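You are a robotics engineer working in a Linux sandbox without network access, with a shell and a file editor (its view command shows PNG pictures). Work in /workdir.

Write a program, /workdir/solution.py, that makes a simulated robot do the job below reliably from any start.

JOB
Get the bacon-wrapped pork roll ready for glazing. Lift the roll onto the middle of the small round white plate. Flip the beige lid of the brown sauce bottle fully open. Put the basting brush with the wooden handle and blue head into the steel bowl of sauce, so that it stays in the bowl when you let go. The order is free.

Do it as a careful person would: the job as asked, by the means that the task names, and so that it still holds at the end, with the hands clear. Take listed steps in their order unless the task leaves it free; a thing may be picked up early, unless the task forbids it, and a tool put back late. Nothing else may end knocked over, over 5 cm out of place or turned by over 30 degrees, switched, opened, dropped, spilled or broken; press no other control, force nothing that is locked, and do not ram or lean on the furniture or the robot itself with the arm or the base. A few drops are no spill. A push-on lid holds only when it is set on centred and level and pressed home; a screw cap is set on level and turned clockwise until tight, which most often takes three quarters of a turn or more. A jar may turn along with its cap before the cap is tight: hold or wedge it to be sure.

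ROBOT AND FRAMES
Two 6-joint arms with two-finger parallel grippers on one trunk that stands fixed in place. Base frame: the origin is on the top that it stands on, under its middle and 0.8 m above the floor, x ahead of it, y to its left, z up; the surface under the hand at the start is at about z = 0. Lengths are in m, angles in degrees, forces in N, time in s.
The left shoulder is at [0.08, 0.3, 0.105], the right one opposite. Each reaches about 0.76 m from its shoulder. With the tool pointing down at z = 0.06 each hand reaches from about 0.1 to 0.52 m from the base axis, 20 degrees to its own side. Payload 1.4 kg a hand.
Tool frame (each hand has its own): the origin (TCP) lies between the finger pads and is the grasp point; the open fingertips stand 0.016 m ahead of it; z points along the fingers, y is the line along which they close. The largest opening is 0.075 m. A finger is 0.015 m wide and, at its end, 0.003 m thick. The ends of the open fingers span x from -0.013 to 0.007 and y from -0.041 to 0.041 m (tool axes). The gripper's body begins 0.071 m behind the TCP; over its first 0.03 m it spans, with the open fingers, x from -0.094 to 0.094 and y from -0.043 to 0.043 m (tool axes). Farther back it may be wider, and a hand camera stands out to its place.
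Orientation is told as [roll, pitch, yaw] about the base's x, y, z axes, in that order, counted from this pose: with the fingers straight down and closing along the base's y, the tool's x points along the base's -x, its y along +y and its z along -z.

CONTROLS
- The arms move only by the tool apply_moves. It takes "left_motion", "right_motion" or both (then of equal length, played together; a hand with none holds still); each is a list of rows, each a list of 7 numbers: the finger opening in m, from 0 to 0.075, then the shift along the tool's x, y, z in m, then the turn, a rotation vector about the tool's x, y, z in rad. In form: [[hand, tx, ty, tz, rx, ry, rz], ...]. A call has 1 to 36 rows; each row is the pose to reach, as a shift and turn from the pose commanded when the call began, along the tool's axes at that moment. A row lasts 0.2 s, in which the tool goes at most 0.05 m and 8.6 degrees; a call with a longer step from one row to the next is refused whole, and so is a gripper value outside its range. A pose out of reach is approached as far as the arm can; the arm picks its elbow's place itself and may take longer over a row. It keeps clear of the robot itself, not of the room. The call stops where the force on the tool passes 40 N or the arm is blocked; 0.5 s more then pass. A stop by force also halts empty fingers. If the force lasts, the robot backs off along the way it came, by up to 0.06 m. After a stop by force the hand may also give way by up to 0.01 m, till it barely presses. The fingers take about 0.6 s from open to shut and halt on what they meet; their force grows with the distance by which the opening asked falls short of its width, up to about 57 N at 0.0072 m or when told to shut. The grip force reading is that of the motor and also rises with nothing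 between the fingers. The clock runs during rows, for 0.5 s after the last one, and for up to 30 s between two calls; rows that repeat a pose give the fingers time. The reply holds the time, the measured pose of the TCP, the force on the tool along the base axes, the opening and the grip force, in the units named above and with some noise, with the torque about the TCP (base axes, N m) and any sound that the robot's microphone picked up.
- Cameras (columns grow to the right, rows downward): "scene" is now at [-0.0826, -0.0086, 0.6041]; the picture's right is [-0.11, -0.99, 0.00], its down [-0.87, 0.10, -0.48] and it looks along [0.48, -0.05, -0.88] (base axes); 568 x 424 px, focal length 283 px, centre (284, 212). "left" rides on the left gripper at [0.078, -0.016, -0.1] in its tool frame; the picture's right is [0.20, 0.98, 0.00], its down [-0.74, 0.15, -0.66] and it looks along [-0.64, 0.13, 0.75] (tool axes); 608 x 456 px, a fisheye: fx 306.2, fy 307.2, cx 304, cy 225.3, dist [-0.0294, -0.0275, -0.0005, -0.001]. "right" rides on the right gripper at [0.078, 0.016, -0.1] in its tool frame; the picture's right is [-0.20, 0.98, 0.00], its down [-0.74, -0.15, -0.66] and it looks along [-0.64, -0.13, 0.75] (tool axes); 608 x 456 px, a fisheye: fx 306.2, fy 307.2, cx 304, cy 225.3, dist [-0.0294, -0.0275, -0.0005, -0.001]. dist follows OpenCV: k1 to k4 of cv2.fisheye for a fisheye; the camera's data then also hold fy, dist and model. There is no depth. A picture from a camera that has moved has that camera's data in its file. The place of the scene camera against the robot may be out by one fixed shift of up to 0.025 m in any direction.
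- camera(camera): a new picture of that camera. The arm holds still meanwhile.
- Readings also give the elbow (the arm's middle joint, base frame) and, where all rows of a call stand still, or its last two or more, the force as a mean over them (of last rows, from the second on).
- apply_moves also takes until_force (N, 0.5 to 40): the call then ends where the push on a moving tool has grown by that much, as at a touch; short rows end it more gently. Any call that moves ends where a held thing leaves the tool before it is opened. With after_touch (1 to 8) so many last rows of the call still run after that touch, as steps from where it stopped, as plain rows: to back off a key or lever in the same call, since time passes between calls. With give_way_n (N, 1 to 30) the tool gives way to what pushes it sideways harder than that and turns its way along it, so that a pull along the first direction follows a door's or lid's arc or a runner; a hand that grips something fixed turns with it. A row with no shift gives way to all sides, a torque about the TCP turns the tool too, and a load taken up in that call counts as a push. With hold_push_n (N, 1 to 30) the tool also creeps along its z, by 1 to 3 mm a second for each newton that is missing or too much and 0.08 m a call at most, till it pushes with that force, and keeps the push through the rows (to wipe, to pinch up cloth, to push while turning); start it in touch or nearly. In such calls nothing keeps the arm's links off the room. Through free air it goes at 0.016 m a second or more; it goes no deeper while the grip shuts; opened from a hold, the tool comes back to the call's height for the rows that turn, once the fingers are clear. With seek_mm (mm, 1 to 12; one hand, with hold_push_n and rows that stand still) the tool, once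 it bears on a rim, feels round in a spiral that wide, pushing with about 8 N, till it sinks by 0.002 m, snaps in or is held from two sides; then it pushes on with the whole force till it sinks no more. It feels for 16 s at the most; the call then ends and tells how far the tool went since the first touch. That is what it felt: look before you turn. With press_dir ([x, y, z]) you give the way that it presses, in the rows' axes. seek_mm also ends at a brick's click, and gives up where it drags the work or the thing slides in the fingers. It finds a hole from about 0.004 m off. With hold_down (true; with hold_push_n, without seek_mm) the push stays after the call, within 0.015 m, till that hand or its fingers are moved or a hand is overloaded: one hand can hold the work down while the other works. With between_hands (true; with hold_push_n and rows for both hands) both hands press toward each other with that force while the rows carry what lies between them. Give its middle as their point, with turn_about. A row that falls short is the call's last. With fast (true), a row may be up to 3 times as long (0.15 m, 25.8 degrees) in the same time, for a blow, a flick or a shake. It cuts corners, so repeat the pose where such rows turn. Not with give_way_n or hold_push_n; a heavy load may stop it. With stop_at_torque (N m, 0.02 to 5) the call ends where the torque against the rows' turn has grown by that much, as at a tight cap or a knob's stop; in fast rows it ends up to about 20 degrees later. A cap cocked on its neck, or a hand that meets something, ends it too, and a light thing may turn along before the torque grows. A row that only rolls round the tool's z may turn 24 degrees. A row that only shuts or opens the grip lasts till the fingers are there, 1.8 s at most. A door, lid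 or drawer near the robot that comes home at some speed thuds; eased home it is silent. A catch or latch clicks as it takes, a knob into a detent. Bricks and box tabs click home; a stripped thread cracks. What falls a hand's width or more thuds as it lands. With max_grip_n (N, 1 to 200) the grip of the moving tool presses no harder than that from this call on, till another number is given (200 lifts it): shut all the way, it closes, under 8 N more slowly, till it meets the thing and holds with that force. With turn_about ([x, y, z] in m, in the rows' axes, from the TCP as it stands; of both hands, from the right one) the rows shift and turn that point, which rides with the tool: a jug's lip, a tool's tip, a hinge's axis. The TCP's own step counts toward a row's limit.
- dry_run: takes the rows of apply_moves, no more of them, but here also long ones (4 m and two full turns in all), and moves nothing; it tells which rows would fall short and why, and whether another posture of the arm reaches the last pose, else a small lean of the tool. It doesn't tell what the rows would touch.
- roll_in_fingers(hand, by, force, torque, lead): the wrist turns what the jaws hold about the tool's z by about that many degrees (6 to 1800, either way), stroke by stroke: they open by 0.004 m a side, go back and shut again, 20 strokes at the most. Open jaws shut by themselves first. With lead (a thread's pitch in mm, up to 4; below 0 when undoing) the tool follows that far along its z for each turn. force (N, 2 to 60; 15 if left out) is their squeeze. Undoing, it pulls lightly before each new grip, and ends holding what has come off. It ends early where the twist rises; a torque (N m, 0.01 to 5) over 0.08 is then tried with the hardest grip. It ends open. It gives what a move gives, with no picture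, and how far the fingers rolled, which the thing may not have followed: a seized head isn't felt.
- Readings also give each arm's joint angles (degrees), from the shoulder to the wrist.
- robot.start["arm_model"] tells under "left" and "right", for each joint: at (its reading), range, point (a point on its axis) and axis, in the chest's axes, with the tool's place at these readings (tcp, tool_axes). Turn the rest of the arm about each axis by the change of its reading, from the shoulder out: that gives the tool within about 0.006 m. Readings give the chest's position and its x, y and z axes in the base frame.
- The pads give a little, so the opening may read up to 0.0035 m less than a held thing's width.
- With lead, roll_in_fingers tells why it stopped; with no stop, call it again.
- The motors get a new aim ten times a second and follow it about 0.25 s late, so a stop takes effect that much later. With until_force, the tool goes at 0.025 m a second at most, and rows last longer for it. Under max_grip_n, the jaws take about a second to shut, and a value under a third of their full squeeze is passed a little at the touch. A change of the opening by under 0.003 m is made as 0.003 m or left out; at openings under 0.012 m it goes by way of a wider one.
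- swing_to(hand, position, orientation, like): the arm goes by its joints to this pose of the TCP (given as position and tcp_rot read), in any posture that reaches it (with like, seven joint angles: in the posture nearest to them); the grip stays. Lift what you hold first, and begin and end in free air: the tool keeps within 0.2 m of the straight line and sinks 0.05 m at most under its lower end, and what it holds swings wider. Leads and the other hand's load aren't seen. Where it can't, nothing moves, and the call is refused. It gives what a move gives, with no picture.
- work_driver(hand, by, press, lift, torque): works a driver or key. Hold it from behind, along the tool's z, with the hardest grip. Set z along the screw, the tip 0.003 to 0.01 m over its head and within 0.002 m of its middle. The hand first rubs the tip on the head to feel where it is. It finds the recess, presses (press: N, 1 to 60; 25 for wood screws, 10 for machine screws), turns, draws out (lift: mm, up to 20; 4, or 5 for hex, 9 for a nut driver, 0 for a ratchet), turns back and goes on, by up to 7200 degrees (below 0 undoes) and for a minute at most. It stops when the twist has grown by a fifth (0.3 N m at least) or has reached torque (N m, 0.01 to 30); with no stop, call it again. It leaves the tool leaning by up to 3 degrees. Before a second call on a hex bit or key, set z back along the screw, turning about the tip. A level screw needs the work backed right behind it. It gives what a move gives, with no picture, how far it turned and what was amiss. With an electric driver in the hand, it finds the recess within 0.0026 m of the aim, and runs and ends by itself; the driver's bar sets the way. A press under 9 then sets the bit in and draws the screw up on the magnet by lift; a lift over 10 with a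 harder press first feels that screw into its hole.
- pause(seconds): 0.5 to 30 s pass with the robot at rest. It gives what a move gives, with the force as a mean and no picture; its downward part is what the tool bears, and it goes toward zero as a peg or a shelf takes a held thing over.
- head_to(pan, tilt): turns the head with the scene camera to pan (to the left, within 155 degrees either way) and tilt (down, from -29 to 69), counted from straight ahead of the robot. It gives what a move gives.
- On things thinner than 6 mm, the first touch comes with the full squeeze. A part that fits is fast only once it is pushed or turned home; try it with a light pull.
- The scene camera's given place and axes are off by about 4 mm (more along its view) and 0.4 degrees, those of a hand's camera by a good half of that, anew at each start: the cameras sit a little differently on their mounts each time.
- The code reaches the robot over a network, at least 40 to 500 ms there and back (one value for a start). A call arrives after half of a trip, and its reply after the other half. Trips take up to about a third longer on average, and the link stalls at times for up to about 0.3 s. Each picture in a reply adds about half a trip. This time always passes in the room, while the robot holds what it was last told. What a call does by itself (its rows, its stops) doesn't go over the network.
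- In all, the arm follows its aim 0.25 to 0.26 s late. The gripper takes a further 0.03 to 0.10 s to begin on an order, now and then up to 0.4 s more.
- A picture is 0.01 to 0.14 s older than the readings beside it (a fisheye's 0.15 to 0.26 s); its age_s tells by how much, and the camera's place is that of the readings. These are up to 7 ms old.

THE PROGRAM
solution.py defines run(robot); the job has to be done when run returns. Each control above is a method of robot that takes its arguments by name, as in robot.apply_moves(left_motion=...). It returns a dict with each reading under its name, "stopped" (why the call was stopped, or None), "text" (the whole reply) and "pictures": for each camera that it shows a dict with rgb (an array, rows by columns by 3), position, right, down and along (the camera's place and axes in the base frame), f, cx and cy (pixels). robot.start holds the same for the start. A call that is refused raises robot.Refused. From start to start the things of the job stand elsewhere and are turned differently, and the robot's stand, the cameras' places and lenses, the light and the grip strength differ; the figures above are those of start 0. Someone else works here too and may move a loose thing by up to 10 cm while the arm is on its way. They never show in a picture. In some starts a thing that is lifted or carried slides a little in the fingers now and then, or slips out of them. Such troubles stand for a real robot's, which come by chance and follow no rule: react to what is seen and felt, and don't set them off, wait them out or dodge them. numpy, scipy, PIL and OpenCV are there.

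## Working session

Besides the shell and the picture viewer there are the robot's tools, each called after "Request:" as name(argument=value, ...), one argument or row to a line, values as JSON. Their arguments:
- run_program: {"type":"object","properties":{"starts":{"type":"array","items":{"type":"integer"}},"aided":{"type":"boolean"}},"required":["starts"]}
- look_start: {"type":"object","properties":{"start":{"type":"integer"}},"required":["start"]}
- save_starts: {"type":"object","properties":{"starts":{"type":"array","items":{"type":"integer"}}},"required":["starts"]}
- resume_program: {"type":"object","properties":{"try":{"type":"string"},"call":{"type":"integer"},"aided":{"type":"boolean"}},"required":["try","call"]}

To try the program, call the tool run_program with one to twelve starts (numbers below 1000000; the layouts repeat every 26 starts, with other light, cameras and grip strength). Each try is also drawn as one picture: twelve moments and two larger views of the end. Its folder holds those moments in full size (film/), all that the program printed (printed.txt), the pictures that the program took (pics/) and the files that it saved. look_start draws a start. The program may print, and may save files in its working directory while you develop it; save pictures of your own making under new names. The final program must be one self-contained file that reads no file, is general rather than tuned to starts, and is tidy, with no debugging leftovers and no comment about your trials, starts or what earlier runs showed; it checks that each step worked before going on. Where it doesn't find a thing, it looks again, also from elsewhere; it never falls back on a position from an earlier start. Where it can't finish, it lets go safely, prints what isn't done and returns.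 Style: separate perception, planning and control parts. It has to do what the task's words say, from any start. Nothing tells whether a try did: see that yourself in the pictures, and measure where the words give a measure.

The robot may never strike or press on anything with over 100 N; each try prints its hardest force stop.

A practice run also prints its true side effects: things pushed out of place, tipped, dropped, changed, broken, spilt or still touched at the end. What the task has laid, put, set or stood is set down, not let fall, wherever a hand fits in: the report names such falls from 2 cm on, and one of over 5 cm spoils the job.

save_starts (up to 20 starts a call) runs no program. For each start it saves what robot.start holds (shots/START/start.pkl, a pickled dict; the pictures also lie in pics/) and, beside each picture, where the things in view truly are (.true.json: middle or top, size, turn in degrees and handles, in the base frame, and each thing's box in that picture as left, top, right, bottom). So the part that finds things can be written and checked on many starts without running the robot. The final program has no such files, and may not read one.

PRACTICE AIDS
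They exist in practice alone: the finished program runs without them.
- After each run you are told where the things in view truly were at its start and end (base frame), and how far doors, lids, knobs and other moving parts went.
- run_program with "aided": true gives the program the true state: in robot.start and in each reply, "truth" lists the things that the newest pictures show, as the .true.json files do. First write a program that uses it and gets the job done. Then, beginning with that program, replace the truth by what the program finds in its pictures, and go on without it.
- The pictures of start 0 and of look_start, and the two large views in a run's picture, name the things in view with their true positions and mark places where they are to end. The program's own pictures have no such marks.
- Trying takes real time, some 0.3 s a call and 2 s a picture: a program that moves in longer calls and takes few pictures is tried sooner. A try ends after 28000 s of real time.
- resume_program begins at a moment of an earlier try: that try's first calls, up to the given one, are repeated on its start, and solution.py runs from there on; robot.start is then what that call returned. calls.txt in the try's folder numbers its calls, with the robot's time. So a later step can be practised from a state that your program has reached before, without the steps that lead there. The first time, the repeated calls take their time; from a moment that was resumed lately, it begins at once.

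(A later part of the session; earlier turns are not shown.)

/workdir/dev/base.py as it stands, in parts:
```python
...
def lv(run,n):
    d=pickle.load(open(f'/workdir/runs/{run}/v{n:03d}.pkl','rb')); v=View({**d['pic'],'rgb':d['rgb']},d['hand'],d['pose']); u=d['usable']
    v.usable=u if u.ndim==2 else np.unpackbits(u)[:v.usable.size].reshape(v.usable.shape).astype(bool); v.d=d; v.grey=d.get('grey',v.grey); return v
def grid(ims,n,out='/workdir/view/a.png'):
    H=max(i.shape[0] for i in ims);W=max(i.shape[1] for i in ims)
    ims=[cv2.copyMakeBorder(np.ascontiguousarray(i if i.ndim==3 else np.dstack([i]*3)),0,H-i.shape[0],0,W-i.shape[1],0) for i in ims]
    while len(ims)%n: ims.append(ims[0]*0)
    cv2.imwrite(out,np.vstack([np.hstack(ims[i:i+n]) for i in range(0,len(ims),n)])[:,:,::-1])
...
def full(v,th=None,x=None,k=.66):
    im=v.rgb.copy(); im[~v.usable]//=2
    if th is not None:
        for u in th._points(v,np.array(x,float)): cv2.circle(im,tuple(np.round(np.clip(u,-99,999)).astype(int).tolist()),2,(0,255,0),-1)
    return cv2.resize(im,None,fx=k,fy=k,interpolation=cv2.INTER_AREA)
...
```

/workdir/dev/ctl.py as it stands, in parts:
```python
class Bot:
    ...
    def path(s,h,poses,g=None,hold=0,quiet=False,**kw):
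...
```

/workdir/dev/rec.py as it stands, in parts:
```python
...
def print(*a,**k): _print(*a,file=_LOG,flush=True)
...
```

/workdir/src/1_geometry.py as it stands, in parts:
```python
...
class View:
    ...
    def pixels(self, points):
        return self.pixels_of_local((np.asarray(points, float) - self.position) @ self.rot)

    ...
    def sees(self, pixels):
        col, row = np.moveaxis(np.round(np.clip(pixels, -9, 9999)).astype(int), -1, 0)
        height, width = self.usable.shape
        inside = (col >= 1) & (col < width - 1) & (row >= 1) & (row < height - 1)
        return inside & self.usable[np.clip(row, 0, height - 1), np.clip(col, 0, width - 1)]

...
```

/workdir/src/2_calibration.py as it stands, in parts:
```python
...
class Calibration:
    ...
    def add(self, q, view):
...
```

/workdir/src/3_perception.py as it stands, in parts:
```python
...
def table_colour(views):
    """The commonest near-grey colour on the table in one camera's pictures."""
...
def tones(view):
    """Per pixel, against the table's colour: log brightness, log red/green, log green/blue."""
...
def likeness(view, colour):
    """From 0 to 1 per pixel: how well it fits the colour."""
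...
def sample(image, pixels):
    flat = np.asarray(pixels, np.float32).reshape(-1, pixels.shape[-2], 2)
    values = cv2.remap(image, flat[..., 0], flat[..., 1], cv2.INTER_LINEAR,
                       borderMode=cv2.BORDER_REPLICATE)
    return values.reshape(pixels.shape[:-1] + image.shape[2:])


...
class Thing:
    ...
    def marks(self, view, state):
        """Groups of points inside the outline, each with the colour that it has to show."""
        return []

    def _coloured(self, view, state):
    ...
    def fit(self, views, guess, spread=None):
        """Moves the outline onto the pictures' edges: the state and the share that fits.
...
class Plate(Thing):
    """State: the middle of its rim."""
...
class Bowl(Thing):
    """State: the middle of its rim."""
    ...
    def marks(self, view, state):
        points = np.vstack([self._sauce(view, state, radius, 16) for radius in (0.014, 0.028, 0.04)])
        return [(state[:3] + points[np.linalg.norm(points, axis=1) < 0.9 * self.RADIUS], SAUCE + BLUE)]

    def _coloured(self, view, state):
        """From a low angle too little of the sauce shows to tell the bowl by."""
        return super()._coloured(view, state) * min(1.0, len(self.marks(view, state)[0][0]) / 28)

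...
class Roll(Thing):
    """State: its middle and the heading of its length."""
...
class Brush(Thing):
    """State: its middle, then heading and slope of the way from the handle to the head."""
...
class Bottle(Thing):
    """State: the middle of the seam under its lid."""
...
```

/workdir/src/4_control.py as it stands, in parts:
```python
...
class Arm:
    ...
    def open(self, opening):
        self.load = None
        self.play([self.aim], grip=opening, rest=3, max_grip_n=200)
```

```bash
cd /workdir && sed -n '/^class Bottle/,/^class World/p' src/3_perception.py
```

```text
class Bottle(Thing):
    """State: the middle of the seam under its lid."""

    name = "bottle"
    RADIUS, HEIGHT = 0.03, 0.187
    CAP_RADIUS, CAP_HEIGHT, LID_HEIGHT, TAB_HEIGHT = 0.021, 0.018, 0.007, 0.0055
    PROFILE = ((-0.165, -0.055, -0.045, -0.035, -0.025, -0.019),
               (0.03, 0.03, 0.029, 0.0265, 0.0225, 0.019))
    SHAPE = beads([0, 0, -0.16], [0, 0, -0.01], 0.03, 7)
    spread = (0.02, 0.02, 0.004)

    def __init__(self):
        super().__init__()
        self.tab = 0.0    # heading from the cap's middle to the lid's tab
        self.angle = 0.0  # how far the lid is open

    def adopt(self, state, views=()):
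        """It shifts a little while it is worked on, so earlier views are not kept."""
        super().adopt(state)

    def gap(self, spheres):
        return min(column_gap(spheres, self.place - 0.02 * UP, self.RADIUS),
                   column_gap(spheres, self.place, self.CAP_RADIUS),
                   sphere_gap(spheres, self.lid_spheres(self.angle)))

    def guesses(self, overhead):
        beige = overhead.colour(BEIGE, self.HEIGHT - 0.005)
        cap = overhead.ring(beige, 0, 0.7 * self.CAP_RADIUS) - 0.7 * overhead.ring(beige, 0.03, 0.04)
        shoulder = overhead.ring(overhead.colour(BROWN, self.HEIGHT - 0.06), 0, 0.7 * self.RADIUS)
        return [(x, y, self.HEIGHT) for x, y, _ in overhead.peaks([cap * shoulder])]

    def loops(self, view, state):
        toward = view.position - state[:3]
        z = np.linspace(-0.15, -0.022, 20)
        radius = np.interp(z, *self.PROFILE)
        flare = np.gradient(radius, z) * (toward[2] - z)
        half = np.arccos(np.clip((radius + flare) / np.hypot(*toward[:2]), -1, 1))
        body = np.c_[np.r_[half, -half[::-1]], np.r_[radius, radius[::-1]], np.r_[z, z[::-1]]]
        half = np.arccos(min(1.0, self.CAP_RADIUS / np.hypot(*toward[:2])))
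        z = np.linspace(-self.CAP_HEIGHT, 0, 10)[1:]
        cap = np.c_[np.r_[np.full(9, half), np.arcsin(np.linspace(0.95, -0.95, 22)) * half / (np.pi / 2), np.full(9, -half)],
                    np.full(40, self.CAP_RADIUS), np.r_[z[::-1], np.full(22, -self.CAP_HEIGHT), z]]
        loops = []
        for (a, r, z), colour in ((body.T, BROWN + BEIGE + TEAL), (cap.T, BEIGE)):
            a = a + np.arctan2(toward[1], toward[0])
            loops.append((state[:3] + np.c_[r * np.cos(a), r * np.sin(a), z], colour))
        return loops

    def marks(self, view, state):
        facing = heading(view.position - state[:3])
        arc = np.array([level(facing + off) for off in range(-40, 41, 10)])
        return [(state[:3] + self.CAP_RADIUS * arc - 0.009 * UP, BEIGE),
                (state[:3] + 0.027 * arc - 0.038 * UP, BROWN)]

    def tab_scores(self, view):
        """Per degree of heading: is there a patch beside the shut lid that is lit like its top?"""
        seam, support = self.fit([view], self.place, np.diag((0.01, 0.01, 0.004)))
        if support < self.enough:
            return np.zeros(360)
        top = seam + self.LID_HEIGHT * UP
        shade = np.median(sample(tones(view), view.pixels(circle(top, 0.012, 12))), axis=0)
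        patch = np.mgrid[0.0225:0.026:0.0015, -0.006:0.007:0.002, 0:1].reshape(3, -1).T
        points = np.array([seam + self.TAB_HEIGHT * UP + patch @ turn(UP, h).T for h in range(360)])
        pixels = view.pixels(points)
        unlike = (sample(tones(view), pixels) - shade) / (0.12, 0.05, 0.05)
        sight = view.position - points
        crossing = points + sight * (self.LID_HEIGHT - self.TAB_HEIGHT) / np.maximum(sight[..., 2:], 1e-3)
        visible = view.sees(pixels) & (np.linalg.norm(crossing - top, axis=-1) > self.CAP_RADIUS + 0.001)
        like = (np.exp(-0.5 * (unlike ** 2).sum(-1)) * visible).sum(1) / (visible.sum(1) + 1)
        return visible.mean(1) * (like - np.maximum(np.roll(like, 45), np.roll(like, -45)))

    def find_tab(self, views):
        """Sets the heading of the shut lid's tab; False where the pictures leave it in doubt."""
        scores = ndimage.gaussian_filter1d(sum(self.tab_scores(view) for view in views), 4, mode="wrap")
        best = scores.argmax()
        rival = scores[np.abs(wrap(np.arange(360) - best)) > 35].max()
        if scores[best] < max(0.25, 2 * rival):
            return False
        self.tab = float(best)
        return True

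    def lid_pose(self, angle):
        """At the hinge. Columns: toward the tab, along the hinge, out of the lid's top."""
        return self.place - self.CAP_RADIUS * level(self.tab), turn(UP, self.tab) @ turn([0, 1, 0], -angle)

    def lid_spheres(self, angle):
        disc = np.vstack([circle([self.CAP_RADIUS, 0, 0.003], 0.015, 8), [0.043, 0, 0.003]])
        return placed(np.c_[disc, np.full(9, 0.007)], self.lid_pose(angle))

    def _lid_support(self, view, angle):
        hinge, axes = self.lid_pose(angle)
        middle = hinge + self.CAP_RADIUS * axes[:, 0]
        outline = cylinder_outline(view, middle, middle + self.LID_HEIGHT * axes[:, 2], self.CAP_RADIUS, 24, 2)
        pixels = view.pixels(outline)
        reach = max(2.5, 0.003 * view.scale(middle))
        offsets, found = edge_offsets(view, BEIGE, pixels, outward(pixels), reach)
        seen = view.sees(pixels)
        return (found * seen * np.exp(-(2 * offsets / reach) ** 2)).sum() / max(seen.sum(), 25)

    def find_lid(self, view):
        """Sets how far the lid is open; False where the picture does not show the lid."""
        angles = np.arange(0, 171, 2)
        scores = [self._lid_support(view, angle) for angle in angles]
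        if max(scores) < 0.35:
            return False
        self.angle = float(angles[np.argmax(scores)])
        return True


class Spot(Thing):
    """A place on the table, which needs no finding."""

    name = "free place"

    def __init__(self, place):
        super().__init__()
        self.adopt(place)

    def observe(self, view):
        return True


class World:
```

```bash
cd /workdir && cat dev/base.py; sed -n '1,/^class Plate/p' src/3_perception.py
```

```text
import pickle,glob,sys,os,time,json
for f in sorted(glob.glob('/workdir/src/[1-6]_*.py')): exec(compile(open(f).read(),f,'exec'))
np.set_printoptions(precision=4,suppress=True,linewidth=170)
load=lambda s:pickle.load(open(f'/workdir/shots/{s}/start.pkl','rb'))
def lv(run,n):
    d=pickle.load(open(f'/workdir/runs/{run}/v{n:03d}.pkl','rb')); v=View({**d['pic'],'rgb':d['rgb']},d['hand'],d['pose']); u=d['usable']
    v.usable=u if u.ndim==2 else np.unpackbits(u)[:v.usable.size].reshape(v.usable.shape).astype(bool); v.d=d; v.grey=d.get('grey',v.grey); return v
def grid(ims,n,out='/workdir/view/a.png'):
    H=max(i.shape[0] for i in ims);W=max(i.shape[1] for i in ims)
    ims=[cv2.copyMakeBorder(np.ascontiguousarray(i if i.ndim==3 else np.dstack([i]*3)),0,H-i.shape[0],0,W-i.shape[1],0) for i in ims]
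    while len(ims)%n: ims.append(ims[0]*0)
    cv2.imwrite(out,np.vstack([np.hstack(ims[i:i+n]) for i in range(0,len(ims),n)])[:,:,::-1])
def crop(v,P,half=60,k=3,pts=(),gain=1.0,flip=False):
    u=np.round(v.pixels(P)).astype(int); im=cv2.copyMakeBorder(v.rgb,400,400,400,400,0)[u[1]+400-half:u[1]+400+half,u[0]+400-half:u[0]+400+half]
    im=np.clip(cv2.resize(im,None,fx=k,fy=k,interpolation=cv2.INTER_CUBIC)*float(gain),0,255).astype(np.uint8)
    if len(pts):
        for x in v.pixels(np.array(pts)): cv2.circle(im,tuple(np.round((x-u+half+.5)*k-.5).astype(int).tolist()),1,(0,255,0),-1)
    return np.ascontiguousarray(im[::-1,::-1]) if flip else im
def full(v,th=None,x=None,k=.66):
    im=v.rgb.copy(); im[~v.usable]//=2
    if th is not None:
        for u in th._points(v,np.array(x,float)): cv2.circle(im,tuple(np.round(np.clip(u,-99,999)).astype(int).tolist()),2,(0,255,0),-1)
    return cv2.resize(im,None,fx=k,fy=k,interpolation=cv2.INTER_AREA)
class Fake:
    def __init__(s,n): s.start=load(n)
def ds(s,run='015'):
    r=f'{run}_start{s}'; n=len(glob.glob(f'/workdir/runs/{r}/v*.pkl'))
    V=[lv(r,k) for k in range(1,n+1)]; S=View(pickle.load(open(f'/workdir/runs/{r}/scene.pk','rb'))[0]); S.d=dict(hand='scene')
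    st=pickle.load(open(f'/workdir/runs/{r}/start.pk','rb')); M={h:HandModel(st,h) for h in HANDS}
    for h,e in pickle.load(open(f'/workdir/runs/{r}/cal.pk','rb')).items(): M[h].errors=e
    for v in V: v.position,v.rot=M[v.d['hand']].camera_pose(v.d['q']); v.model=M[v.d['hand']]
    o=np.array([0,[0,-.1,-.05][s%3],0])
    T=dict(roll=o+[.438,.284,.043],plate=o+[.38,-.02,.006],cap=o+[.24,.1,.194],brush=o+[.251,-.171,.022],bowl=o+[.44,-.185,.053])
    for h,vs in (('left',V[:7]),('right',V[7:14]),('scene',[S])):
        g=table_colour(vs)
        for v in V+[S]:
            if v.d['hand']==h: v.grey=g
    return V,S,T
ALL=(3,4,5,6,7,8,9,10,11,12); FULL=(3,5,6,8,9,12)
def show(th,v,x,half=110,k=2,gain=1.3):
    return crop(v,x[:3],half,k,np.vstack([l for l,_ in th.loops(v,np.array(x,float))]),gain)
def mkworld(s):
    c=Cook(Fake(s)); w=c.world; o=np.array([0,[0,-.1,-.05][s%3],0])
    w.roll.adopt([*(o+[.435,.284,.043]),100]); w.plate.adopt(o+[.38,-.02,.019]); w.bowl.adopt(o+[.44,-.185,.052]); w.brush.adopt([*(o+[.251,-.171,.022]),-92,11]); w.bottle.adopt(o+[.24,.1,.187]); w.bottle.tab=180
    w.clutter=o+np.array([[.52,.44,.1],[.53,.43,.12],[.41,.48,.05],[.6,.12,.05],[.62,.2,.05],[.7,.4,.13]])
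    for a in c.rig.arms: a.aim=a.solve(home_pose(a))
    return c
def scatter(x,y,c=None,lo=0,hi=1,S=450,title=''):
    im=np.full((S,S,3),255,np.uint8); x=np.asarray(x);y=np.asarray(y)
    fx=lambda v:int(40+(v-x.min())/(np.ptp(x)+1e-9)*(S-50)); fy=lambda v:int(S-25-(v-y.min())/(np.ptp(y)+1e-9)*(S-45))
    for arr,hor in ((x,1),(y,0)):
        st=10**np.floor(np.log10(np.ptp(arr)/2)); st*=2 if np.ptp(arr)/st>10 else 1
        for v in np.arange(np.ceil(arr.min()/st),arr.max()/st)*st:
            if hor: cv2.line(im,(fx(v),0),(fx(v),S-20),(220,)*3); cv2.putText(im,f'{v:.3g}',(fx(v)-12,S-6),0,.35,(0,0,0))
            else: cv2.line(im,(35,fy(v)),(S,fy(v)),(220,)*3); cv2.putText(im,f'{v:.3g}',(0,fy(v)+4),0,.35,(0,0,0))
    col=cv2.applyColorMap(np.clip((np.asarray(c if c is not None else x*0)-lo)/(hi-lo)*255,0,255).astype(np.uint8)[None],cv2.COLORMAP_JET)[0,:,::-1]
    for a,b,k in zip(x,y,col): cv2.circle(im,(fx(a),fy(b)),2,k.tolist(),-1)
    cv2.putText(im,title,(45,12),0,.45,(0,0,0)); return im
Arm.is_allowed=lambda self,poses:True


# ---------------------------------------------------------------------------
# Perception: colours, outlines and the five things
# ---------------------------------------------------------------------------

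# A colour is a set of boxes over the three tones, see `tones`.
WHITE = (((0.55, 1.6), (-0.04, 0.03), (-0.09, 0.01)),)
BEIGE = (((-0.4, 1.0), (0.07, 0.14), (0.15, 0.3)), ((0.65, 1.3), (0.02, 0.12), (0.08, 0.2)))
BROWN = (((-1.6, -0.45), (0.25, 0.65), (-0.02, 0.22)),)
TEAL = (((-1.2, -0.2), (-0.7, -0.15), (-0.25, 0.0)),)
WOOD = (((-0.3, 0.9), (0.17, 0.31), (0.24, 0.4)),)
BLUE = (((-0.9, 0.7), (-0.35, -0.12), (-0.6, -0.32)),)
SAUCE = (((-1.7, -0.3), (0.3, 1.2), (-0.02, 0.55)), ((-0.5, 0.05), (0.15, 0.4), (-0.08, 0.1)),
         ((-0.3, 0.55), (0.06, 0.16), (-0.13, -0.02)))
MEAT = (((-1.1, 0.4), (0.3, 0.75), (0.04, 0.42)), ((-0.7, 0.5), (0.18, 0.3), (0.19, 0.28)))
FAT = (((0.0, 0.65), (0.15, 0.3), (0.06, 0.2)),)
CRUST = (((-1.0, 0.05), (0.32, 0.55), (0.24, 0.5)),)

MARK_SHARE = 0.5
WORKSPACE = np.array([0.38, 0.0]), np.array([0.27, 0.56])
NEARBY = np.array([0.17, 0.17])


def table_colour(views):
    """The commonest near-grey colour on the table in one camera's pictures."""
    spots = np.mgrid[0.1:0.5:0.005, -0.4:0.4:0.005, 0:1].reshape(3, -1).T
    colours = []
    for view in views:
        pixels = view.pixels(spots)
        col, row = np.round(pixels[view.sees(pixels)]).astype(int).T
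        colours.append(cv2.blur(view.rgb, (5, 5))[row, col])
    colours = np.vstack(colours) + 3.0
    colours = colours[(colours.min(1) > 30) & (colours.max(1) < 200)]
    chroma = -np.diff(np.log(colours))
    middle = np.zeros(2)
    for reach in (0.25, 0.12, 0.06, 0.06):
        near = np.linalg.norm(chroma - middle, axis=1) < reach
        if not near.any():
            return np.full(3, 90.0)
        middle = np.median(chroma[near], axis=0)
    return np.exp(np.log(colours[near]).mean(0))


def tones(view):
    """Per pixel, against the table's colour: log brightness, log red/green, log green/blue."""
    if "tones" not in view.maps:
        smooth = cv2.GaussianBlur(view.rgb.astype(np.float32), (0, 0), 0.8)
        r, g, b = np.moveaxis(np.log((smooth + 3) / view.grey), -1, 0)
        view.maps["tones"] = np.dstack([(r + g + b) / 3, r - g, g - b]).astype(np.float32)
    return view.maps["tones"]


def likeness(view, colour):
    """From 0 to 1 per pixel: how well it fits the colour."""
    if colour not in view.maps:
        best = 0.0
        for box in colour:
            low, high = np.float32(box).T
            outside = np.maximum(np.maximum(low - tones(view), tones(view) - high), 0)
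            outside /= np.float32([0.15, 0.035, 0.035])
            best = np.maximum(best, np.exp(-0.5 * np.einsum("ijk,ijk->ij", outside, outside)))
        view.maps[colour] = best
    return view.maps[colour]


def sample(image, pixels):
    flat = np.asarray(pixels, np.float32).reshape(-1, pixels.shape[-2], 2)
    values = cv2.remap(image, flat[..., 0], flat[..., 1], cv2.INTER_LINEAR,
                       borderMode=cv2.BORDER_REPLICATE)
    return values.reshape(pixels.shape[:-1] + image.shape[2:])


class Overhead:
    """Pictures laid out on level planes and averaged, for a coarse search."""

    CELL = 0.003

    def __init__(self, views, centre, half):
        self.views = views
        self.spots = np.stack(np.meshgrid(*(np.arange(c - h, c + h, self.CELL)
                                            for c, h in zip(centre, half))), -1)
        self.planes = {}

    def _average(self, z, layer):
        if z not in self.planes:
            points = np.dstack([self.spots, np.full(self.spots.shape[:2], z)])
            pixels = [np.float32(view.pixels(points)) for view in self.views]
            self.planes[z] = [(view, at, view.sees(at)) for view, at in zip(self.views, pixels)]
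        total = sum(np.atleast_3d(layer(view, at)) * seen[..., None]
                    for view, at, seen in self.planes[z])
        count = sum(seen for _, _, seen in self.planes[z]) + 0.2
        return np.float32(total / count[..., None])

    def colour(self, colour, z):
        return self._average(z, lambda view, at: sample(likeness(view, colour), at))[..., 0]

    def _offsets(self, reach):
        steps = self.CELL * np.arange(-int(reach / self.CELL) - 1, int(reach / self.CELL) + 2)
        return np.meshgrid(steps, steps)

    @staticmethod
    def _mean(layer, kernel):
        return cv2.filter2D(layer, -1, np.float32(kernel / np.abs(kernel).sum()),
                            borderType=cv2.BORDER_CONSTANT)

    def ring(self, layer, inner, outer):
        radius = np.hypot(*self._offsets(outer))
        return self._mean(layer, (radius >= inner) & (radius <= outer))

    def strip(self, layer, direction, start, end, inner, outer):
        """The mean from `start` to `end` along a heading, from `inner` to `outer` on both sides."""
        x, y = self._offsets(np.hypot(max(abs(start), abs(end)), outer))
        c, s, _ = level(direction)
        along, across = c * x + s * y, np.abs(c * y - s * x)
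        return self._mean(layer, (along >= start) & (along <= end) & (across >= inner) & (across <= outer))

    def roundness(self, z, radius):
        """How far edges follow a level circle round each spot."""
        def directions(view, at):
            flat = sample(tones(view), at)
            gx, gy = cv2.Sobel(flat, -1, 1, 0), cv2.Sobel(flat, -1, 0, 1)
            strength = (gx * gx + gy * gy).sum(-1, keepdims=True) + 0.15
            return np.dstack([(gx * gx - gy * gy).sum(-1), (2 * gx * gy).sum(-1)]) / strength

        edges = self._average(z, directions)
        x, y = self._offsets(radius + 0.009)
        band = np.exp(-0.5 * ((np.hypot(x, y) - radius) / 0.003) ** 2)
        twice = 2 * np.arctan2(y, x)
        return np.maximum(self._mean(edges[..., 0], band * np.cos(twice))
                          + self._mean(edges[..., 1], band * np.sin(twice)), 0)

    def peaks(self, scores, count=3):
        """The best spots, well apart, in a stack of score maps: (x, y, index of the map)."""
        scores = np.array(scores)
        best, found = scores.max(0), []
        least = 0.35 * best.max()
        while len(found) < count and best.max() > max(least, 1e-3):
            row, col = np.unravel_index(best.argmax(), best.shape)
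            found.append((*self.spots[row, col], scores[:, row, col].argmax()))
            best[np.linalg.norm(self.spots - self.spots[row, col], axis=-1) < 0.035] = 0
        return found


def outward(loop):
    along = unit(np.roll(loop, -1, 0) - np.roll(loop, 1, 0))
    normals = np.c_[along[:, 1], -along[:, 0]]
    return normals * np.sign(((loop - loop.mean(0)) * normals).sum())


def edge_offsets(view, colour, pixels, normals, reach):
    """Along each outward normal: where a colour ends at an edge, and whether it does."""
    steps = np.arange(-reach - 3.5, reach + 3.6, 0.5)
    where = pixels[:, None] + normals[:, None] * steps[:, None]
    values = sample(tones(view), where)
    change = np.linalg.norm(values[:, 8:-6] - values[:, 6:-8], axis=-1)
    score = np.sqrt(change) * (1 - 0.4 * (steps[7:-7] / reach) ** 2)
    if colour:
        like = ndimage.uniform_filter1d(sample(likeness(view, colour), where), 5)
        score *= like[:, 2:-12] * (1 - 0.8 * like[:, 12:-2])
    score = score[:, 1:-1] * (change[:, 1:-1] >= np.maximum(change[:, :-2], change[:, 2:]))
    index, best = np.arange(len(score)), score.argmax(1)
    before, peak, after = (change[index, best + k] for k in range(3))
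    fine = np.clip(0.5 * (before - after) / np.minimum(before - 2 * peak + after, -1e-6), -1, 1)
    return steps[best + 8] + 0.5 * fine, score[index, best] > (0.09 if colour else 0.2)


def damped(misses, softness):
    """Residuals whose squares grow only slowly beyond `softness`, so that outliers weigh little."""
    return np.sign(misses) * np.sqrt(np.log1p((misses / softness) ** 2))


def cylinder_outline(view, start, end, radius, arc=16, side=12):
    """The silhouette of a cylinder, as a loop of points."""
    axis = unit(end - start)
    beyond = (view.position - start) @ axis
    toward = view.position - start - beyond * axis
    half = np.arccos(min(1.0, radius / max(np.linalg.norm(toward), 1e-6)))
    near, far = np.linspace(-half, half, arc), -np.linspace(half, 2 * np.pi - half, arc)
    first = far if beyond < 0 else near
    last = far if beyond > np.linalg.norm(end - start) else near
    between = np.linspace(0, 1, side + 2)[1:-1]
    a = np.r_[first, np.full(side, half), last[::-1], np.full(side, -half)][:, None]
    share = np.r_[np.zeros(arc), between, np.ones(arc), between[::-1]][:, None]
    return start + share * (end - start) + radius * (np.cos(a) * unit(toward)
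                                                     + np.sin(a) * np.cross(axis, unit(toward)))


class Thing:
    """Something to be found. Its `state` begins with x, y and z of its reference point."""

    name = ""
    spread = ()       # how far each number of the state may stray from a guess
    tolerance = 0.0015  # how far the real outline may lie from the modelled one
    enough = 0.55     # share of the outline that has to be seen for a find
    HEIGHT = 0.0
    SHAPE = None      # spheres in its own frame, for keeping it in view and keeping clear of it

    def __init__(self):
        self.state = None
        self.views = []
        self.sightings = {}  # where each hand has seen it last
        self.drift = 0.0     # how far it had moved at the newest sighting

    @property
    def place(self):
        return self.state[:3]

    def guesses(self, overhead):
        raise NotImplementedError

    def loops(self, view, state):
        """The outline in that view: loops of points, each with the colour inside or None."""
        raise NotImplementedError

    def marks(self, view, state):
        """Groups of points inside the outline, each with the colour that it has to show."""
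        return []

    def _coloured(self, view, state):
        shares = [1.0]
        for points, colour in self.marks(view, state):
            pixels = view.pixels(points)
            seen = view.sees(pixels)
            if np.sum(seen) > 2:
                shares.append(sample(likeness(view, colour), pixels)[seen].mean() / MARK_SHARE)
        return min(shares)

    def _points(self, view, state):
        return view.pixels(np.vstack([loop for loop, _ in self.loops(view, state)]))

    def _edges(self, view, state, reach):
        """Edge pixels near the outline, the outline's normals, which were found, which are in view."""
        reach = float(np.clip(reach * view.scale(state[:3]), 2.5, 40))
        parts = []
        for loop, colour in self.loops(view, state):
            pixels = view.pixels(loop)
            normals = outward(pixels)
            offsets, found = edge_offsets(view, colour, pixels, normals, reach)
            hits = pixels + normals * offsets[:, None]
            seen = view.sees(pixels) & view.sees(hits + 3 * normals) & view.sees(hits - 3 * normals)
            parts.append((hits, normals, found & seen, seen))
        return [np.concatenate(column) for column in zip(*parts)]

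    def fit(self, views, guess, spread=None):
        """Moves the outline onto the pictures' edges: the state and the share that fits.

        The rows of `spread` are the ways in which the state may stray from the guess.
        """
        guess = np.asarray(guess, float)
        spread = np.diag(self.spread) if spread is None else spread
        shown = [view.sees(self._points(view, guess)).mean() for view in views]
        worth = [share ** 2 * view.scale(guess[:3]) for share, view in zip(shown, views)]
        views = [views[k] for k in np.argsort(worth)[::-1][:5] if shown[k] > 0.25]
        if not views:
            return guess, 0.0
        shift = np.zeros(len(spread))
        slack = [0.7 + self.tolerance * view.scale(guess[:3]) for view in views]
        for reach in (0.012, 0.008, 0.004, 0.002):
            edges = [self._edges(view, guess + shift @ spread, reach + self.tolerance) for view in views]
            if sum(found.sum() for _, _, found, _ in edges) < 12:
                return guess, 0.0

            def misses(trial):
                return np.concatenate([
                    ((self._points(view, guess + trial @ spread) - hits) * normals).sum(1)[found] / give
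                    for view, give, (hits, normals, found, _) in zip(views, slack, edges)])

            softness = max(0.6, 0.3 * reach / self.tolerance)
            shift = least_squares(lambda trial: np.r_[damped(misses(trial), softness), 0.5 * trial],
                                  shift, max_nfev=12, ftol=1e-3).x
        seen = max(sum(seen.sum() for *_, seen in edges), 0.4 * len(edges[0][0]))
        state = guess + shift @ spread
        coloured = np.mean([self._coloured(view, state) for view in views])
        return state, float(coloured * (np.abs(misses(shift)) < 1).sum() / seen)

    def detect(self, views, centre=WORKSPACE[0], half=WORKSPACE[1]):
        """The best fitting state in that area and its support."""
        guesses = self.guesses(Overhead(views, centre, half))
        if self.state is not None:
            guesses.insert(0, self.state)
        return max((self.fit(views, guess) for guess in guesses), key=lambda fit: fit[1], default=(None, 0.0))

    def adopt(self, state, views=()):
        self.state = np.array(state, float)
        self.views = list(views)

    def observe(self, view):
        """Follows the thing in a new picture; False where that does not show it."""
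        state, support = self.detect([view], self.place[:2], NEARBY)
        if support < self.enough:
            return False
        views = [other for other in self.views if other.camera == view.camera][-1:] + [view]
        if len(views) > 1:
            joint, _ = self.fit(views, state)
            if min(self.fit([each], joint, np.zeros((1, len(joint))))[1] for each in views) > 0.75 * support:
                state = joint
        self.drift = flat_distance(self.sightings.get(view.camera, self.place), state)
        self.adopt(self._grounded(view, state, 0.005), [view])
        self.sightings[view.camera] = self.place
        return True

    def _grounded(self, view, state, leeway):
        """The distance is what a picture tells worst, so the table has the last word on it."""
        sight = view.position - state[:3]
        sunk = max(self.least_height(state) - leeway - state[2], 0)
        return np.r_[state[:3] + sight * sunk / max(sight[2], 0.05), state[3:]]

    def observe_held(self, view):
        """Follows the thing as it slides in the fingers; False where that changes nothing."""
        state, support = self.fit([view], self.state)
        if support < self.enough:
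            state, support = self.detect([view], self.place[:2], NEARBY / 2)
        if support >= self.enough:
            self.adopt(state)
        return support >= self.enough

    def observe_from_afar(self, view):
        """As `observe`, all over the table; a known place is kept unless the picture gainsays it."""
        state, support = None, 0.0
        if self.state is not None:
            if view.sees(self._points(view, self.state)).mean() < 0.4:
                return False
            state, support = self.fit([view], self.state)
        if support < 0.75:
            found, better = self.detect([view])
            jump = 0.0 if found is None or self.state is None else flat_distance(found, self.place)
            if better - min(jump, 0.25) > max(support, self.enough):
                state, support = found, better
        if support < self.enough:
            return False
        if self.state is None or (np.linalg.norm(view.pixels(state[:3]) - view.pixels(self.place))
                                  > 0.015 * view.scale(self.place)):
            self.adopt(self._grounded(view, state, 0.0))
        return True

    def least_height(self, state):
        """The height of its reference point when it rests on the table."""
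        return self.HEIGHT

    def pose(self):
        return self.place, np.eye(3)

    def spheres(self):
        return placed(self.SHAPE, self.pose())

    def gap(self, spheres):
        return sphere_gap(spheres, self.spheres())


class Plate(Thing):
```

```bash
cd /workdir && cat > dev/t30.py <<'E'
exec(open('/workdir/dev/base.py').read())
b=Bottle(); run='035_start88'; ims=[]
for k in (37,38,39,40,53,55):
    v=lv(run,k); x=np.array([.2395,.004 if v.camera=='right' else -.003,.1865])
    st,su=b.fit([v],x)
    print(k,v.camera,v.grey,st,su,b._coloured(v,st))
    for pts,col in b.marks(v,st):
        px=v.pixels(pts); print('   ',np.median(sample(tones(v),px),0), sample(likeness(v,col),px).mean(), np.median(sample(v.rgb,px),0))
    ims.append(full(v,b,st,.6))
grid(ims,3)
E
python dev/t30.py
```

```text
37 left [86.3898 86.6636 82.9813] [ 0.2404 -0.0033  0.1893] 0.7625 1.0
    [0.1344 0.1064 0.2125] 1.0 [110.  99.  76.]
    [-0.8688  0.5516  0.1911] 0.8665724 [53. 30. 23.]
38 right [80.8906 74.5665 70.0318] [0.2401 0.0056 0.1835] 0.13851387426257133 0.20147473
    [-0.5632  0.1369  0.3231] 0.3912958 [53. 42. 28.]
    [-1.9518  0.7877  0.2635] 0.10073736 [19.  6.  3.]
39 right [80.8906 74.5665 70.0318] [0.24   0.0057 0.187 ] 0.13464603472400355 0.2846802
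    [-0.63    0.1505  0.3406] 0.14886308 [50. 40. 26.]
    [-1.7828  0.7103  0.2513] 0.1423401 [20.  7.  5.]
40 right [80.8906 74.5665 70.0318] [0.2397 0.0022 0.1873] 0.025825076862364203 0.05460159
    [-0.6856  0.1439  0.3182] 0.21707857 [46. 37. 24.]
    [-1.9207  0.7067  0.3257] 0.027300796 [17.  6.  3.]
53 right [80.8906 74.5665 70.0318] [0.2396 0.0048 0.1863] 0.7552095080075198 0.93441176
    [-0.502   0.1286  0.3232] 0.46720588 [57. 45. 30.]
    [-1.6296  0.6325  0.2415] 0.5098372 [23. 10.  7.]
55 right [80.8906 74.5665 70.0318] [0.2386 0.0088 0.1844] 0.18364441078156232 0.24084513
    [-0.5289  0.1255  0.3103] 0.58238673 [54. 44. 29.]
    [-1.9506  0.7299  0.3073] 0.120422564 [18.  7.  3.]
```

View /workdir/view/a.png

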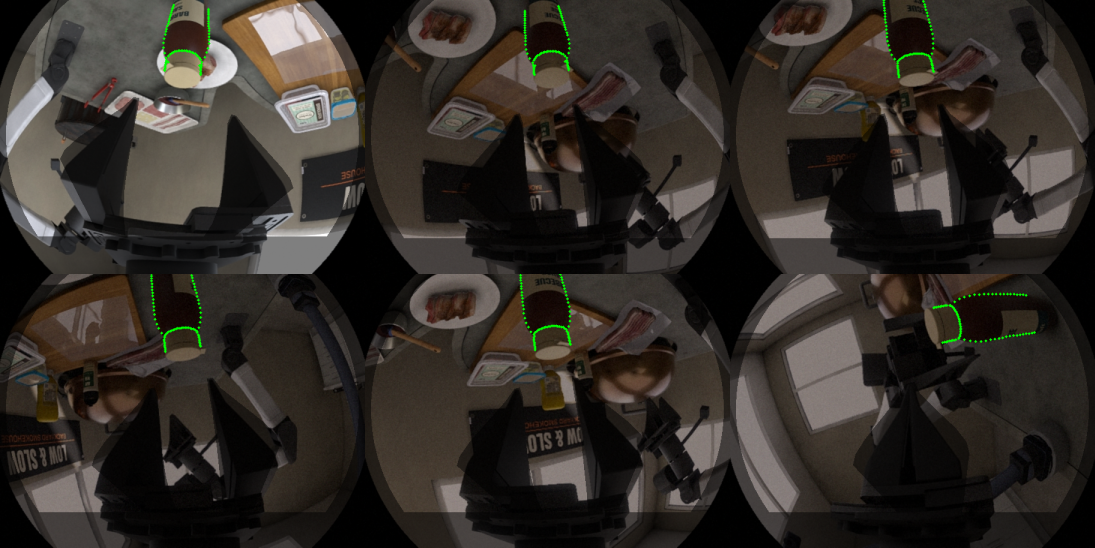

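```bash
cd /workdir && cat > dev/t31.py <<'E'
exec(open('/workdir/dev/base.py').read())
import re
# tones at the marks of every thing, at the logged (fitted) states
rows=[]
T=dict(plate=Plate(),bowl=Bowl(),roll=Roll(),brush=Brush(),bottle=Bottle())
for d in sorted(glob.glob('/workdir/runs/03[0-9]_start*')):
    run=os.path.basename(d); s=int(run.split('start')[1]); dy=[0,-.1,-.05][s%26%3]
    if not os.path.exists(d+'/log.txt'): continue
    seen=set()
    for l in open(d+'/log.txt'):
        m=re.match(r'\s+detect (\w+) v(\d+) (\w+) \[(.*?)\] ([\d.]+)',l)
        if not m: continue
        name,k,cam,st,su=m[1],int(m[2]),m[3],np.array(m[4].split(),float),float(m[5])
        if (name,k) in seen or k in (7,14): continue
        seen.add((name,k))
        true=dict(plate=(.38,-.02),bowl=(.44,-.185),bottle=(.24,.1)).get(name)
        if true and np.hypot(st[0]-true[0],st[1]-true[1]-dy)>(0.04 if cam=='scene' else 0.014): continue
        if not true and su<0.1: continue
        v=lv(run,k); th=T[name]
        for i,(pts,col) in enumerate(th.marks(v,st)):
            px=v.pixels(pts); ok=v.sees(px)
            if ok.sum()>2: rows.append((run,k,cam,name,i,su,np.median(sample(tones(v),px)[ok],0),sample(likeness(v,col),px)[ok].mean(),v.grey))
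pickle.dump(rows,open('/tmp/marks.pk','wb'))
for name in T:
    for i in range(3):
        R=[r for r in rows if r[3]==name and r[4]==i]
        if not R: continue
        A=np.array([r[6] for r in R]); L=np.array([r[7] for r in R])
        print(name,i,len(R),'like pct',np.percentile(L,[0,1,5,20,50]).round(2),'support',np.percentile([r[5] for r in R],[0,1,5,20,50]).round(2))
        for c in range(3): print('      ',np.percentile(A[:,c],[0,1,5,50,95,99,100]).round(2))
        print('    worst',[(r[0][4:],r[1],r[2][0],round(float(r[7]),2)) for r in sorted(R,key=lambda r:r[7]) if r[0]!='035_start88'][:6])
E
time python dev/t31.py
```

```text
Traceback (most recent call last):
  File "/workdir/dev/t31.py", line 5, in <module>
    T=dict(plate=Plate(),bowl=Bowl(),roll=Roll(),brush=Brush(),bottle=Bottle())
                                          ~~~~^^
TypeError: Roll.__init__() missing 1 required positional argument: 'plate'

real	0m0.417s
user	0m0.599s
sys	0m0.020s
```

```bash
cd /workdir && sed -i 's/roll=Roll()/roll=Roll(Plate())/' dev/t31.py && time python dev/t31.py; sed -n '/^class Plate/,/^class Bottle/p' src/3_perception.py
```

```text
bowl 0 184 like pct [0.34 0.36 0.39 0.42 0.53] support [0.38 0.53 0.62 0.7  0.84]
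       [-1.66 -1.27 -1.04 -0.73  0.23  0.32  0.42]
       [0.05 0.24 0.26 0.47 0.71 0.72 0.73]
       [-0.14 -0.13 -0.12 -0.03  0.31  0.33  0.34]
    worst [('start59', 35, 's', 0.34), ('start74', 46, 's', 0.36), ('start94', 35, 's', 0.36), ('start54', 37, 's', 0.37), ('start54', 48, 's', 0.37), ('start59', 46, 's', 0.37)]
roll 0 257 like pct [0.56 0.68 0.77 0.86 0.92] support [0.53 0.71 0.78 0.82 0.87]
       [-1.03 -0.82 -0.7  -0.34 -0.13 -0.01  0.04]
       [0.3  0.36 0.38 0.41 0.45 0.47 0.48]
       [0.21 0.23 0.24 0.32 0.43 0.45 0.48]
    worst [('start80', 26, 'l', 0.56), ('start77', 24, 'l', 0.64), ('start89', 24, 'l', 0.71), ('start69', 24, 'l', 0.72), ('start62', 24, 'l', 0.72), ('start54', 24, 'l', 0.72)]
brush 0 507 like pct [0.33 0.88 1.   1.   1.  ] support [0.11 0.14 0.36 0.72 0.97]
       [-0.62 -0.29 -0.02  0.25  0.37  0.43  0.51]
       [0.23 0.23 0.23 0.26 0.27 0.28 0.29]
       [0.25 0.26 0.28 0.31 0.36 0.37 0.41]
    worst [('start75', 32, 'r', 0.33), ('start67', 32, 'r', 0.34), ('start91', 33, 'r', 0.9), ('start74', 33, 'r', 0.9), ('start83', 129, 'r', 0.91), ('start83', 130, 'r', 0.98)]
brush 1 483 like pct [0.08 0.11 0.26 0.83 1.  ] support [0.11 0.14 0.32 0.71 0.97]
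       [-0.76 -0.55 -0.39 -0.04  0.19  0.28  0.36]
       [-0.33 -0.32 -0.29 -0.19 -0.04 -0.02 -0.02]
       [-0.6  -0.56 -0.54 -0.45 -0.39 -0.37 -0.34]
    worst [('start56', 48, 's', 0.08), ('start56', 37, 's', 0.09), ('start62', 35, 's', 0.1), ('start74', 46, 's', 0.1), ('start94', 46, 's', 0.1), ('start90', 46, 's', 0.11)]
bottle 0 540 like pct [0.09 0.25 0.99 1.   1.  ] support [0.02 0.15 0.68 0.75 0.82]
       [-0.69 -0.59 -0.38  0.02  0.46  0.51  0.57]
       [0.09 0.09 0.09 0.11 0.13 0.14 0.15]
       [0.16 0.17 0.18 0.22 0.28 0.34 0.37]
    worst [('start74', 41, 'r', 0.94), ('start74', 44, 'r', 0.98), ('start58', 44, 'r', 0.99), ('start71', 15, 's', 0.99), ('start74', 42, 'r', 0.99), ('start58', 42, 'r', 0.99)]
bottle 1 540 like pct [0.02 0.14 0.47 0.87 0.98] support [0.02 0.15 0.68 0.75 0.82]
       [-2.01 -1.86 -1.6  -1.06 -0.59 -0.51 -0.45]
       [0.41 0.43 0.48 0.54 0.62 0.76 0.84]
       [0.03 0.06 0.12 0.18 0.24 0.3  0.37]
    worst [('start83', 52, 'r', 0.45), ('start74', 41, 'r', 0.45), ('start58', 38, 'r', 0.46), ('start74', 44, 'r', 0.47), ('start58', 43, 'r', 0.48), ('start58', 44, 'r', 0.57)]
class Plate(Thing):
    """State: the middle of its rim."""

    name = "plate"
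    RADIUS, HEIGHT, FLOOR = 0.1005, 0.019, 0.006
    SHAPE = np.c_[circle([0, 0, -0.009], 0.092, 40), np.full(40, 0.01)]
    spread = (0.02, 0.02, 0.004)

    def guesses(self, overhead):
        white = overhead.colour(WHITE, self.HEIGHT)
        contrast = (overhead.ring(white, 0.6 * self.RADIUS, 0.92 * self.RADIUS)
                    - overhead.ring(white, 1.08 * self.RADIUS, 1.25 * self.RADIUS))
        score = contrast * overhead.roundness(self.HEIGHT, self.RADIUS)
        return [(x, y, self.HEIGHT) for x, y, _ in overhead.peaks([score])]

    def loops(self, view, state):
        return [(circle(state[:3], self.RADIUS, 72), WHITE)]


class Bowl(Thing):
    """State: the middle of its rim."""

    name = "bowl"
    RADIUS, HEIGHT, SAUCE_RADIUS, SAUCE_DEPTH = 0.058, 0.052, 0.05, 0.03
    SHAPE = np.c_[circle([0, 0, -0.005], 0.053, 20), np.full(20, 0.006)]
    spread = (0.02, 0.02, 0.004)
    enough = 0.7

    def guesses(self, overhead):
        sauce = overhead.colour(SAUCE, 0.6 * self.HEIGHT)
        around = overhead.ring(sauce, self.RADIUS, 1.25 * self.RADIUS)
        contrast = overhead.ring(sauce, 0, 0.6 * self.RADIUS) - 0.7 * around
        score = contrast * overhead.roundness(self.HEIGHT, self.RADIUS)
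        return [(x, y, self.HEIGHT) for x, y, _ in overhead.peaks([score])]

    def _sauce(self, view, state, radius, count):
        """A circle on the sauce, as it shows in the plane of the rim, from the rim's middle."""
        points = circle(state[:3] - self.SAUCE_DEPTH * UP, radius, count)
        sight = view.position - points
        return points + sight * self.SAUCE_DEPTH / np.maximum(sight[:, 2:], 1e-3) - state[:3]

    def loops(self, view, state):
        edge = self._sauce(view, state, self.SAUCE_RADIUS, 40)
        edge *= np.minimum(1, self.RADIUS / np.linalg.norm(edge, axis=1, keepdims=True))
        return [(circle(state[:3], self.RADIUS, 72), None), (state[:3] + edge, SAUCE)]

    def marks(self, view, state):
        points = np.vstack([self._sauce(view, state, radius, 16) for radius in (0.014, 0.028, 0.04)])
        return [(state[:3] + points[np.linalg.norm(points, axis=1) < 0.9 * self.RADIUS], SAUCE + BLUE)]

    def _coloured(self, view, state):
        """From a low angle too little of the sauce shows to tell the bowl by."""
        return super()._coloured(view, state) * min(1.0, len(self.marks(view, state)[0][0]) / 28)

    def gap(self, spheres):
        return column_gap(spheres, self.place, self.RADIUS + 0.002)


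class Roll(Thing):
    """State: its middle and the heading of its length."""

    name = "roll"
    RADIUS, LENGTH, HEIGHT = 0.027, 0.092, 0.024
    SHAPE = beads([-0.03, 0, 0], [0.03, 0, 0], 0.027, 5)
    spread = (0.02, 0.02, 0.012, 20)
    tolerance = 0.0035

    def __init__(self, plate):
        super().__init__()
        self.plate = plate

    def pose(self):
        return self.place, turn(UP, self.state[3])

    def adopt(self, state, views=()):
        """Its two ends look alike, so the heading is kept near the earlier one."""
        earlier = state[3] if self.state is None else self.state[3]
        super().adopt([*state[:3], earlier + wrap(state[3] - earlier, 180)], views)

    def state_at(self, pose):
        return np.r_[pose[0], heading(pose[1][:, 0])]

    def observe_held(self, view):
        """Between the jaws it can only slide along or sink, and too little shows to measure finely."""
        ways = np.array([[*(0.015 * level(self.state[3])), 0], [0, 0, 0.004, 0]])
        state, support = self.fit([view], self.state, ways)
        slid = support >= self.enough and flat_distance(state, self.place) > 0.008
        if slid:
            self.adopt(state)
        return slid

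    def guesses(self, overhead):
        cases = [(z, direction) for z in (0.028, 0.045) for direction in range(0, 180, 15)]
        layers = {z: (overhead.colour(MEAT, z), overhead.colour(CRUST, z + 0.6 * self.RADIUS))
                  for z, _ in cases[::12]}
        scores = []
        for z, direction in cases:
            meat, crust = layers[z]
            half, radius = self.LENGTH / 2, self.RADIUS
            body = overhead.strip(meat, direction, -half, half, 0, 0.9 * radius)
            around = overhead.strip(meat, direction, -half, half, 1.5 * radius, 2.2 * radius)
            ends = overhead.ring(meat, 1.35 * half, 1.7 * half)
            top = overhead.strip(crust, direction, -0.7 * half, 0.7 * half, 0, 0.6 * radius)
            scores.append((body - 0.6 * (around + ends)) * (0.1 + top))
        return [(x, y, *cases[k]) for x, y, k in overhead.peaks(scores)]

    def loops(self, view, state):
        """Its pale fat stands out only against the plate."""
        half = level(state[3]) * self.LENGTH / 2
        plated = self.plate.state is not None and flat_distance(state, self.plate.place) < 0.06
        return [(cylinder_outline(view, state[:3] - half, state[:3] + half, self.RADIUS, 14, 20),
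                 MEAT + FAT if plated else MEAT)]

    def marks(self, view, state):
        along, across = level(state[3]), level(state[3] + 90)
        return [(np.array([state[:3] + s * along + w * across + 0.02 * UP
                           for s in np.linspace(-0.03, 0.03, 9) for w in (-0.01, 0, 0.01)]), CRUST + MEAT[:1])]


class Brush(Thing):
    """State: its middle, then heading and slope of the way from the handle to the head."""

    name = "brush"
    HALF_LENGTH, FERRULE, HEAD_HALF_WIDTH, HALF_THICKNESS = 0.103, 0.046, 0.0185, 0.0045
    HANDLE = ((-0.103, -0.101, -0.097, -0.09, -0.05, -0.02, 0.0, 0.02, 0.046),
              (0.001, 0.0076, 0.009, 0.0087, 0.008, 0.0081, 0.0086, 0.0099, 0.0127))
    SHAPE = np.vstack([beads([-0.097, 0, 0], [0.04, 0, 0], 0.008, 10)]
                      + [beads([0.052, y, 0], [0.098, y, 0], 0.007, 4) for y in (-0.012, 0.012)])
    spread = (0.02, 0.02, 0.015, 15, 12)

    def pose(self):
        return self.place, self.axes(self.state)

    def state_at(self, pose):
        along = pose[1][:, 0]
        return np.r_[pose[0], heading(along), np.degrees(np.arcsin(along[2]))]

    def least_height(self, state):
        return self.HALF_THICKNESS + self.HALF_LENGTH * abs(np.sin(np.radians(state[4])))

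    @property
    def tip(self):
        return self.place + self.HALF_LENGTH * self.axes(self.state)[:, 0]

    @staticmethod
    def axes(state):
        """Columns: toward the head, across, and the normal of its flat side."""
        return turn(UP, state[3]) @ turn([0, 1, 0], -state[4])

    def guesses(self, overhead):
        # Heights of the ferrule's edge and slopes: flat, propped up, in the bowl, leaning on it.
        stances = ((0.006, 0), (0.03, 10), (0.036, -28), (0.065, 25))
        cases, scores = [], []
        for z, slope in stances:
            rise, run = np.sin(np.radians(slope)), np.cos(np.radians(slope))
            blue = overhead.colour(BLUE, z + 0.008 * rise)
            woods = [(s, overhead.colour(WOOD, round(z + s * rise, 3))) for s in (-0.025, -0.075)]
            for direction in range(0, 360, 10):
                head = overhead.strip(blue, direction, 0.002, 0.018, 0, 0.014)
                handle = sum(overhead.strip(wood, direction, (s - 0.024) * run, (s + 0.024) * run, 0, 0.007)
                             for s, wood in woods)
                cases.append((z, direction, slope))
                scores.append(head * handle)
        found = [(x, y, *cases[k]) for x, y, k in overhead.peaks(scores)]
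        return [(*(state[:3] - self.FERRULE * self.axes(state)[:, 0]), *state[3:])
                for state in np.array(found)]

    def loops(self, view, state):
        s = np.r_[self.HANDLE[0][:3], np.linspace(-0.09, self.FERRULE - 0.003, 22)]
        side = np.c_[s, np.interp(s, *self.HANDLE)]
        across = np.linspace(1, -1, 7)
        handle = np.vstack([side, np.c_[np.full(5, self.FERRULE), 0.012 * across[1:-1]], side[::-1] * [1, -1]])
        side = np.c_[np.linspace(self.FERRULE + 0.003, self.HALF_LENGTH - 0.003, 7), np.full(7, self.HEAD_HALF_WIDTH)]
        head = np.vstack([side, np.c_[np.full(7, self.HALF_LENGTH), 0.015 * across], side[::-1] * [1, -1],
                          np.c_[np.full(7, self.FERRULE), -0.015 * across]])
        axes = self.axes(state)
        loops = []
        for flat, colour in ((handle, WOOD), (head, BLUE)):
            # Where its side wall shows, the lower edge is the silhouette; elsewhere the upper one.
            sight = unit((view.position - state[:3]) @ axes - np.c_[flat, np.zeros(len(flat))])
            facing = np.tanh(4 * (outward(flat) * sight[:, :2]).sum(1)) * np.sign(sight[:, 2])
            depth = np.where(np.isclose(flat[:, 0], self.FERRULE), -np.sign(sight[:, 2]), facing)
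            loops.append((state[:3] + np.c_[flat, -0.4 * self.HALF_THICKNESS * depth] @ axes.T, colour))
        return loops

    def marks(self, view, state):
        def line(start, end):
            return state[:3] + np.linspace(start, end, 10)[:, None] * self.axes(state)[:, 0]

        return [(line(-0.08, 0.035), WOOD), (line(self.FERRULE + 0.003, self.FERRULE + 0.014), BLUE)]


class Bottle(Thing):
real	0m42.553s
user	0m30.565s
sys	0m10.507s
```

```bash
cd /workdir && cat > dev/t32.py <<'E'
exec(open('/workdir/dev/base.py').read())
for run in sys.argv[1:]:
    n=len(glob.glob(f'/workdir/runs/{run}/v*.pkl'))
    for cam in ('left','right'):
        out=[]
        for k in range(1,min(n,56)+1):
            v=lv(run,k)
            if v.camera!=cam: continue
            try: g=table_colour([v])
            except Exception: continue
            out.append((k,int(g.mean()),int(np.percentile(v.rgb[380:410,250:350].mean(-1),50))))
        print(run,cam,v.grey if v.camera==cam else '',out)
E
python dev/t32.py 035_start88 033_start74 035_start90
```

```text
035_start88 left  [(1, 124, 31), (2, 84, 37), (3, 134, 36), (4, 89, 28), (5, 75, 32), (6, 83, 34), (7, 88, 33), (18, 121, 28), (19, 109, 40), (20, 108, 37), (22, 108, 44), (23, 109, 41), (24, 109, 48), (25, 94, 26), (37, 87, 34), (44, 79, 30), (51, 85, 33), (54, 78, 30)]
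035_start88 right  [(8, 91, 5), (9, 72, 5), (10, 72, 6), (11, 69, 13), (12, 93, 5), (13, 67, 8), (14, 81, 7), (27, 56, 6), (28, 61, 12), (29, 58, 10), (31, 64, 10), (32, 58, 5), (33, 57, 9), (34, 83, 7), (38, 58, 8), (39, 57, 9), (40, 46, 7), (41, 56, 8), (45, 61, 9), (46, 67, 10), (47, 55, 6), (48, 54, 6), (52, 55, 7), (53, 65, 9), (55, 40, 14)]
033_start74 left  [(1, 132, 31), (2, 87, 37), (3, 129, 32), (4, 80, 26), (5, 85, 35), (6, 87, 31), (7, 88, 29), (18, 121, 27), (19, 112, 34), (20, 107, 29), (22, 110, 38), (23, 112, 36), (24, 100, 36), (25, 101, 36), (37, 86, 31), (39, 82, 29)]
033_start74 right  [(8, 127, 21), (9, 105, 20), (10, 85, 20), (11, 106, 31), (12, 119, 21), (13, 95, 22), (14, 99, 21), (27, 73, 21), (28, 84, 29), (29, 81, 27), (31, 105, 29), (32, 112, 25), (33, 93, 20), (34, 96, 19), (38, 92, 23), (40, 70, 30), (41, 57, 24), (42, 60, 25), (43, 62, 27), (44, 61, 27), (45, 67, 28)]
035_start90 left  [(1, 92, 33), (2, 82, 36), (3, 97, 35), (4, 81, 30), (5, 91, 33), (6, 94, 34), (7, 88, 28), (18, 126, 28), (19, 128, 48), (20, 108, 36), (22, 119, 50), (23, 119, 49), (24, 106, 44), (25, 113, 45), (37, 85, 32), (39, 89, 35)]
035_start90 right  [(8, 93, 31), (9, 102, 29), (10, 89, 30), (11, 109, 41), (12, 83, 32), (13, 103, 32), (14, 93, 29), (27, 91, 29), (28, 102, 42), (29, 100, 42), (31, 126, 37), (32, 116, 29), (33, 124, 37), (34, 95, 27), (38, 111, 33), (40, 92, 42), (41, 84, 39), (42, 84, 37), (43, 87, 42), (44, 92, 44), (45, 88, 40)]
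```

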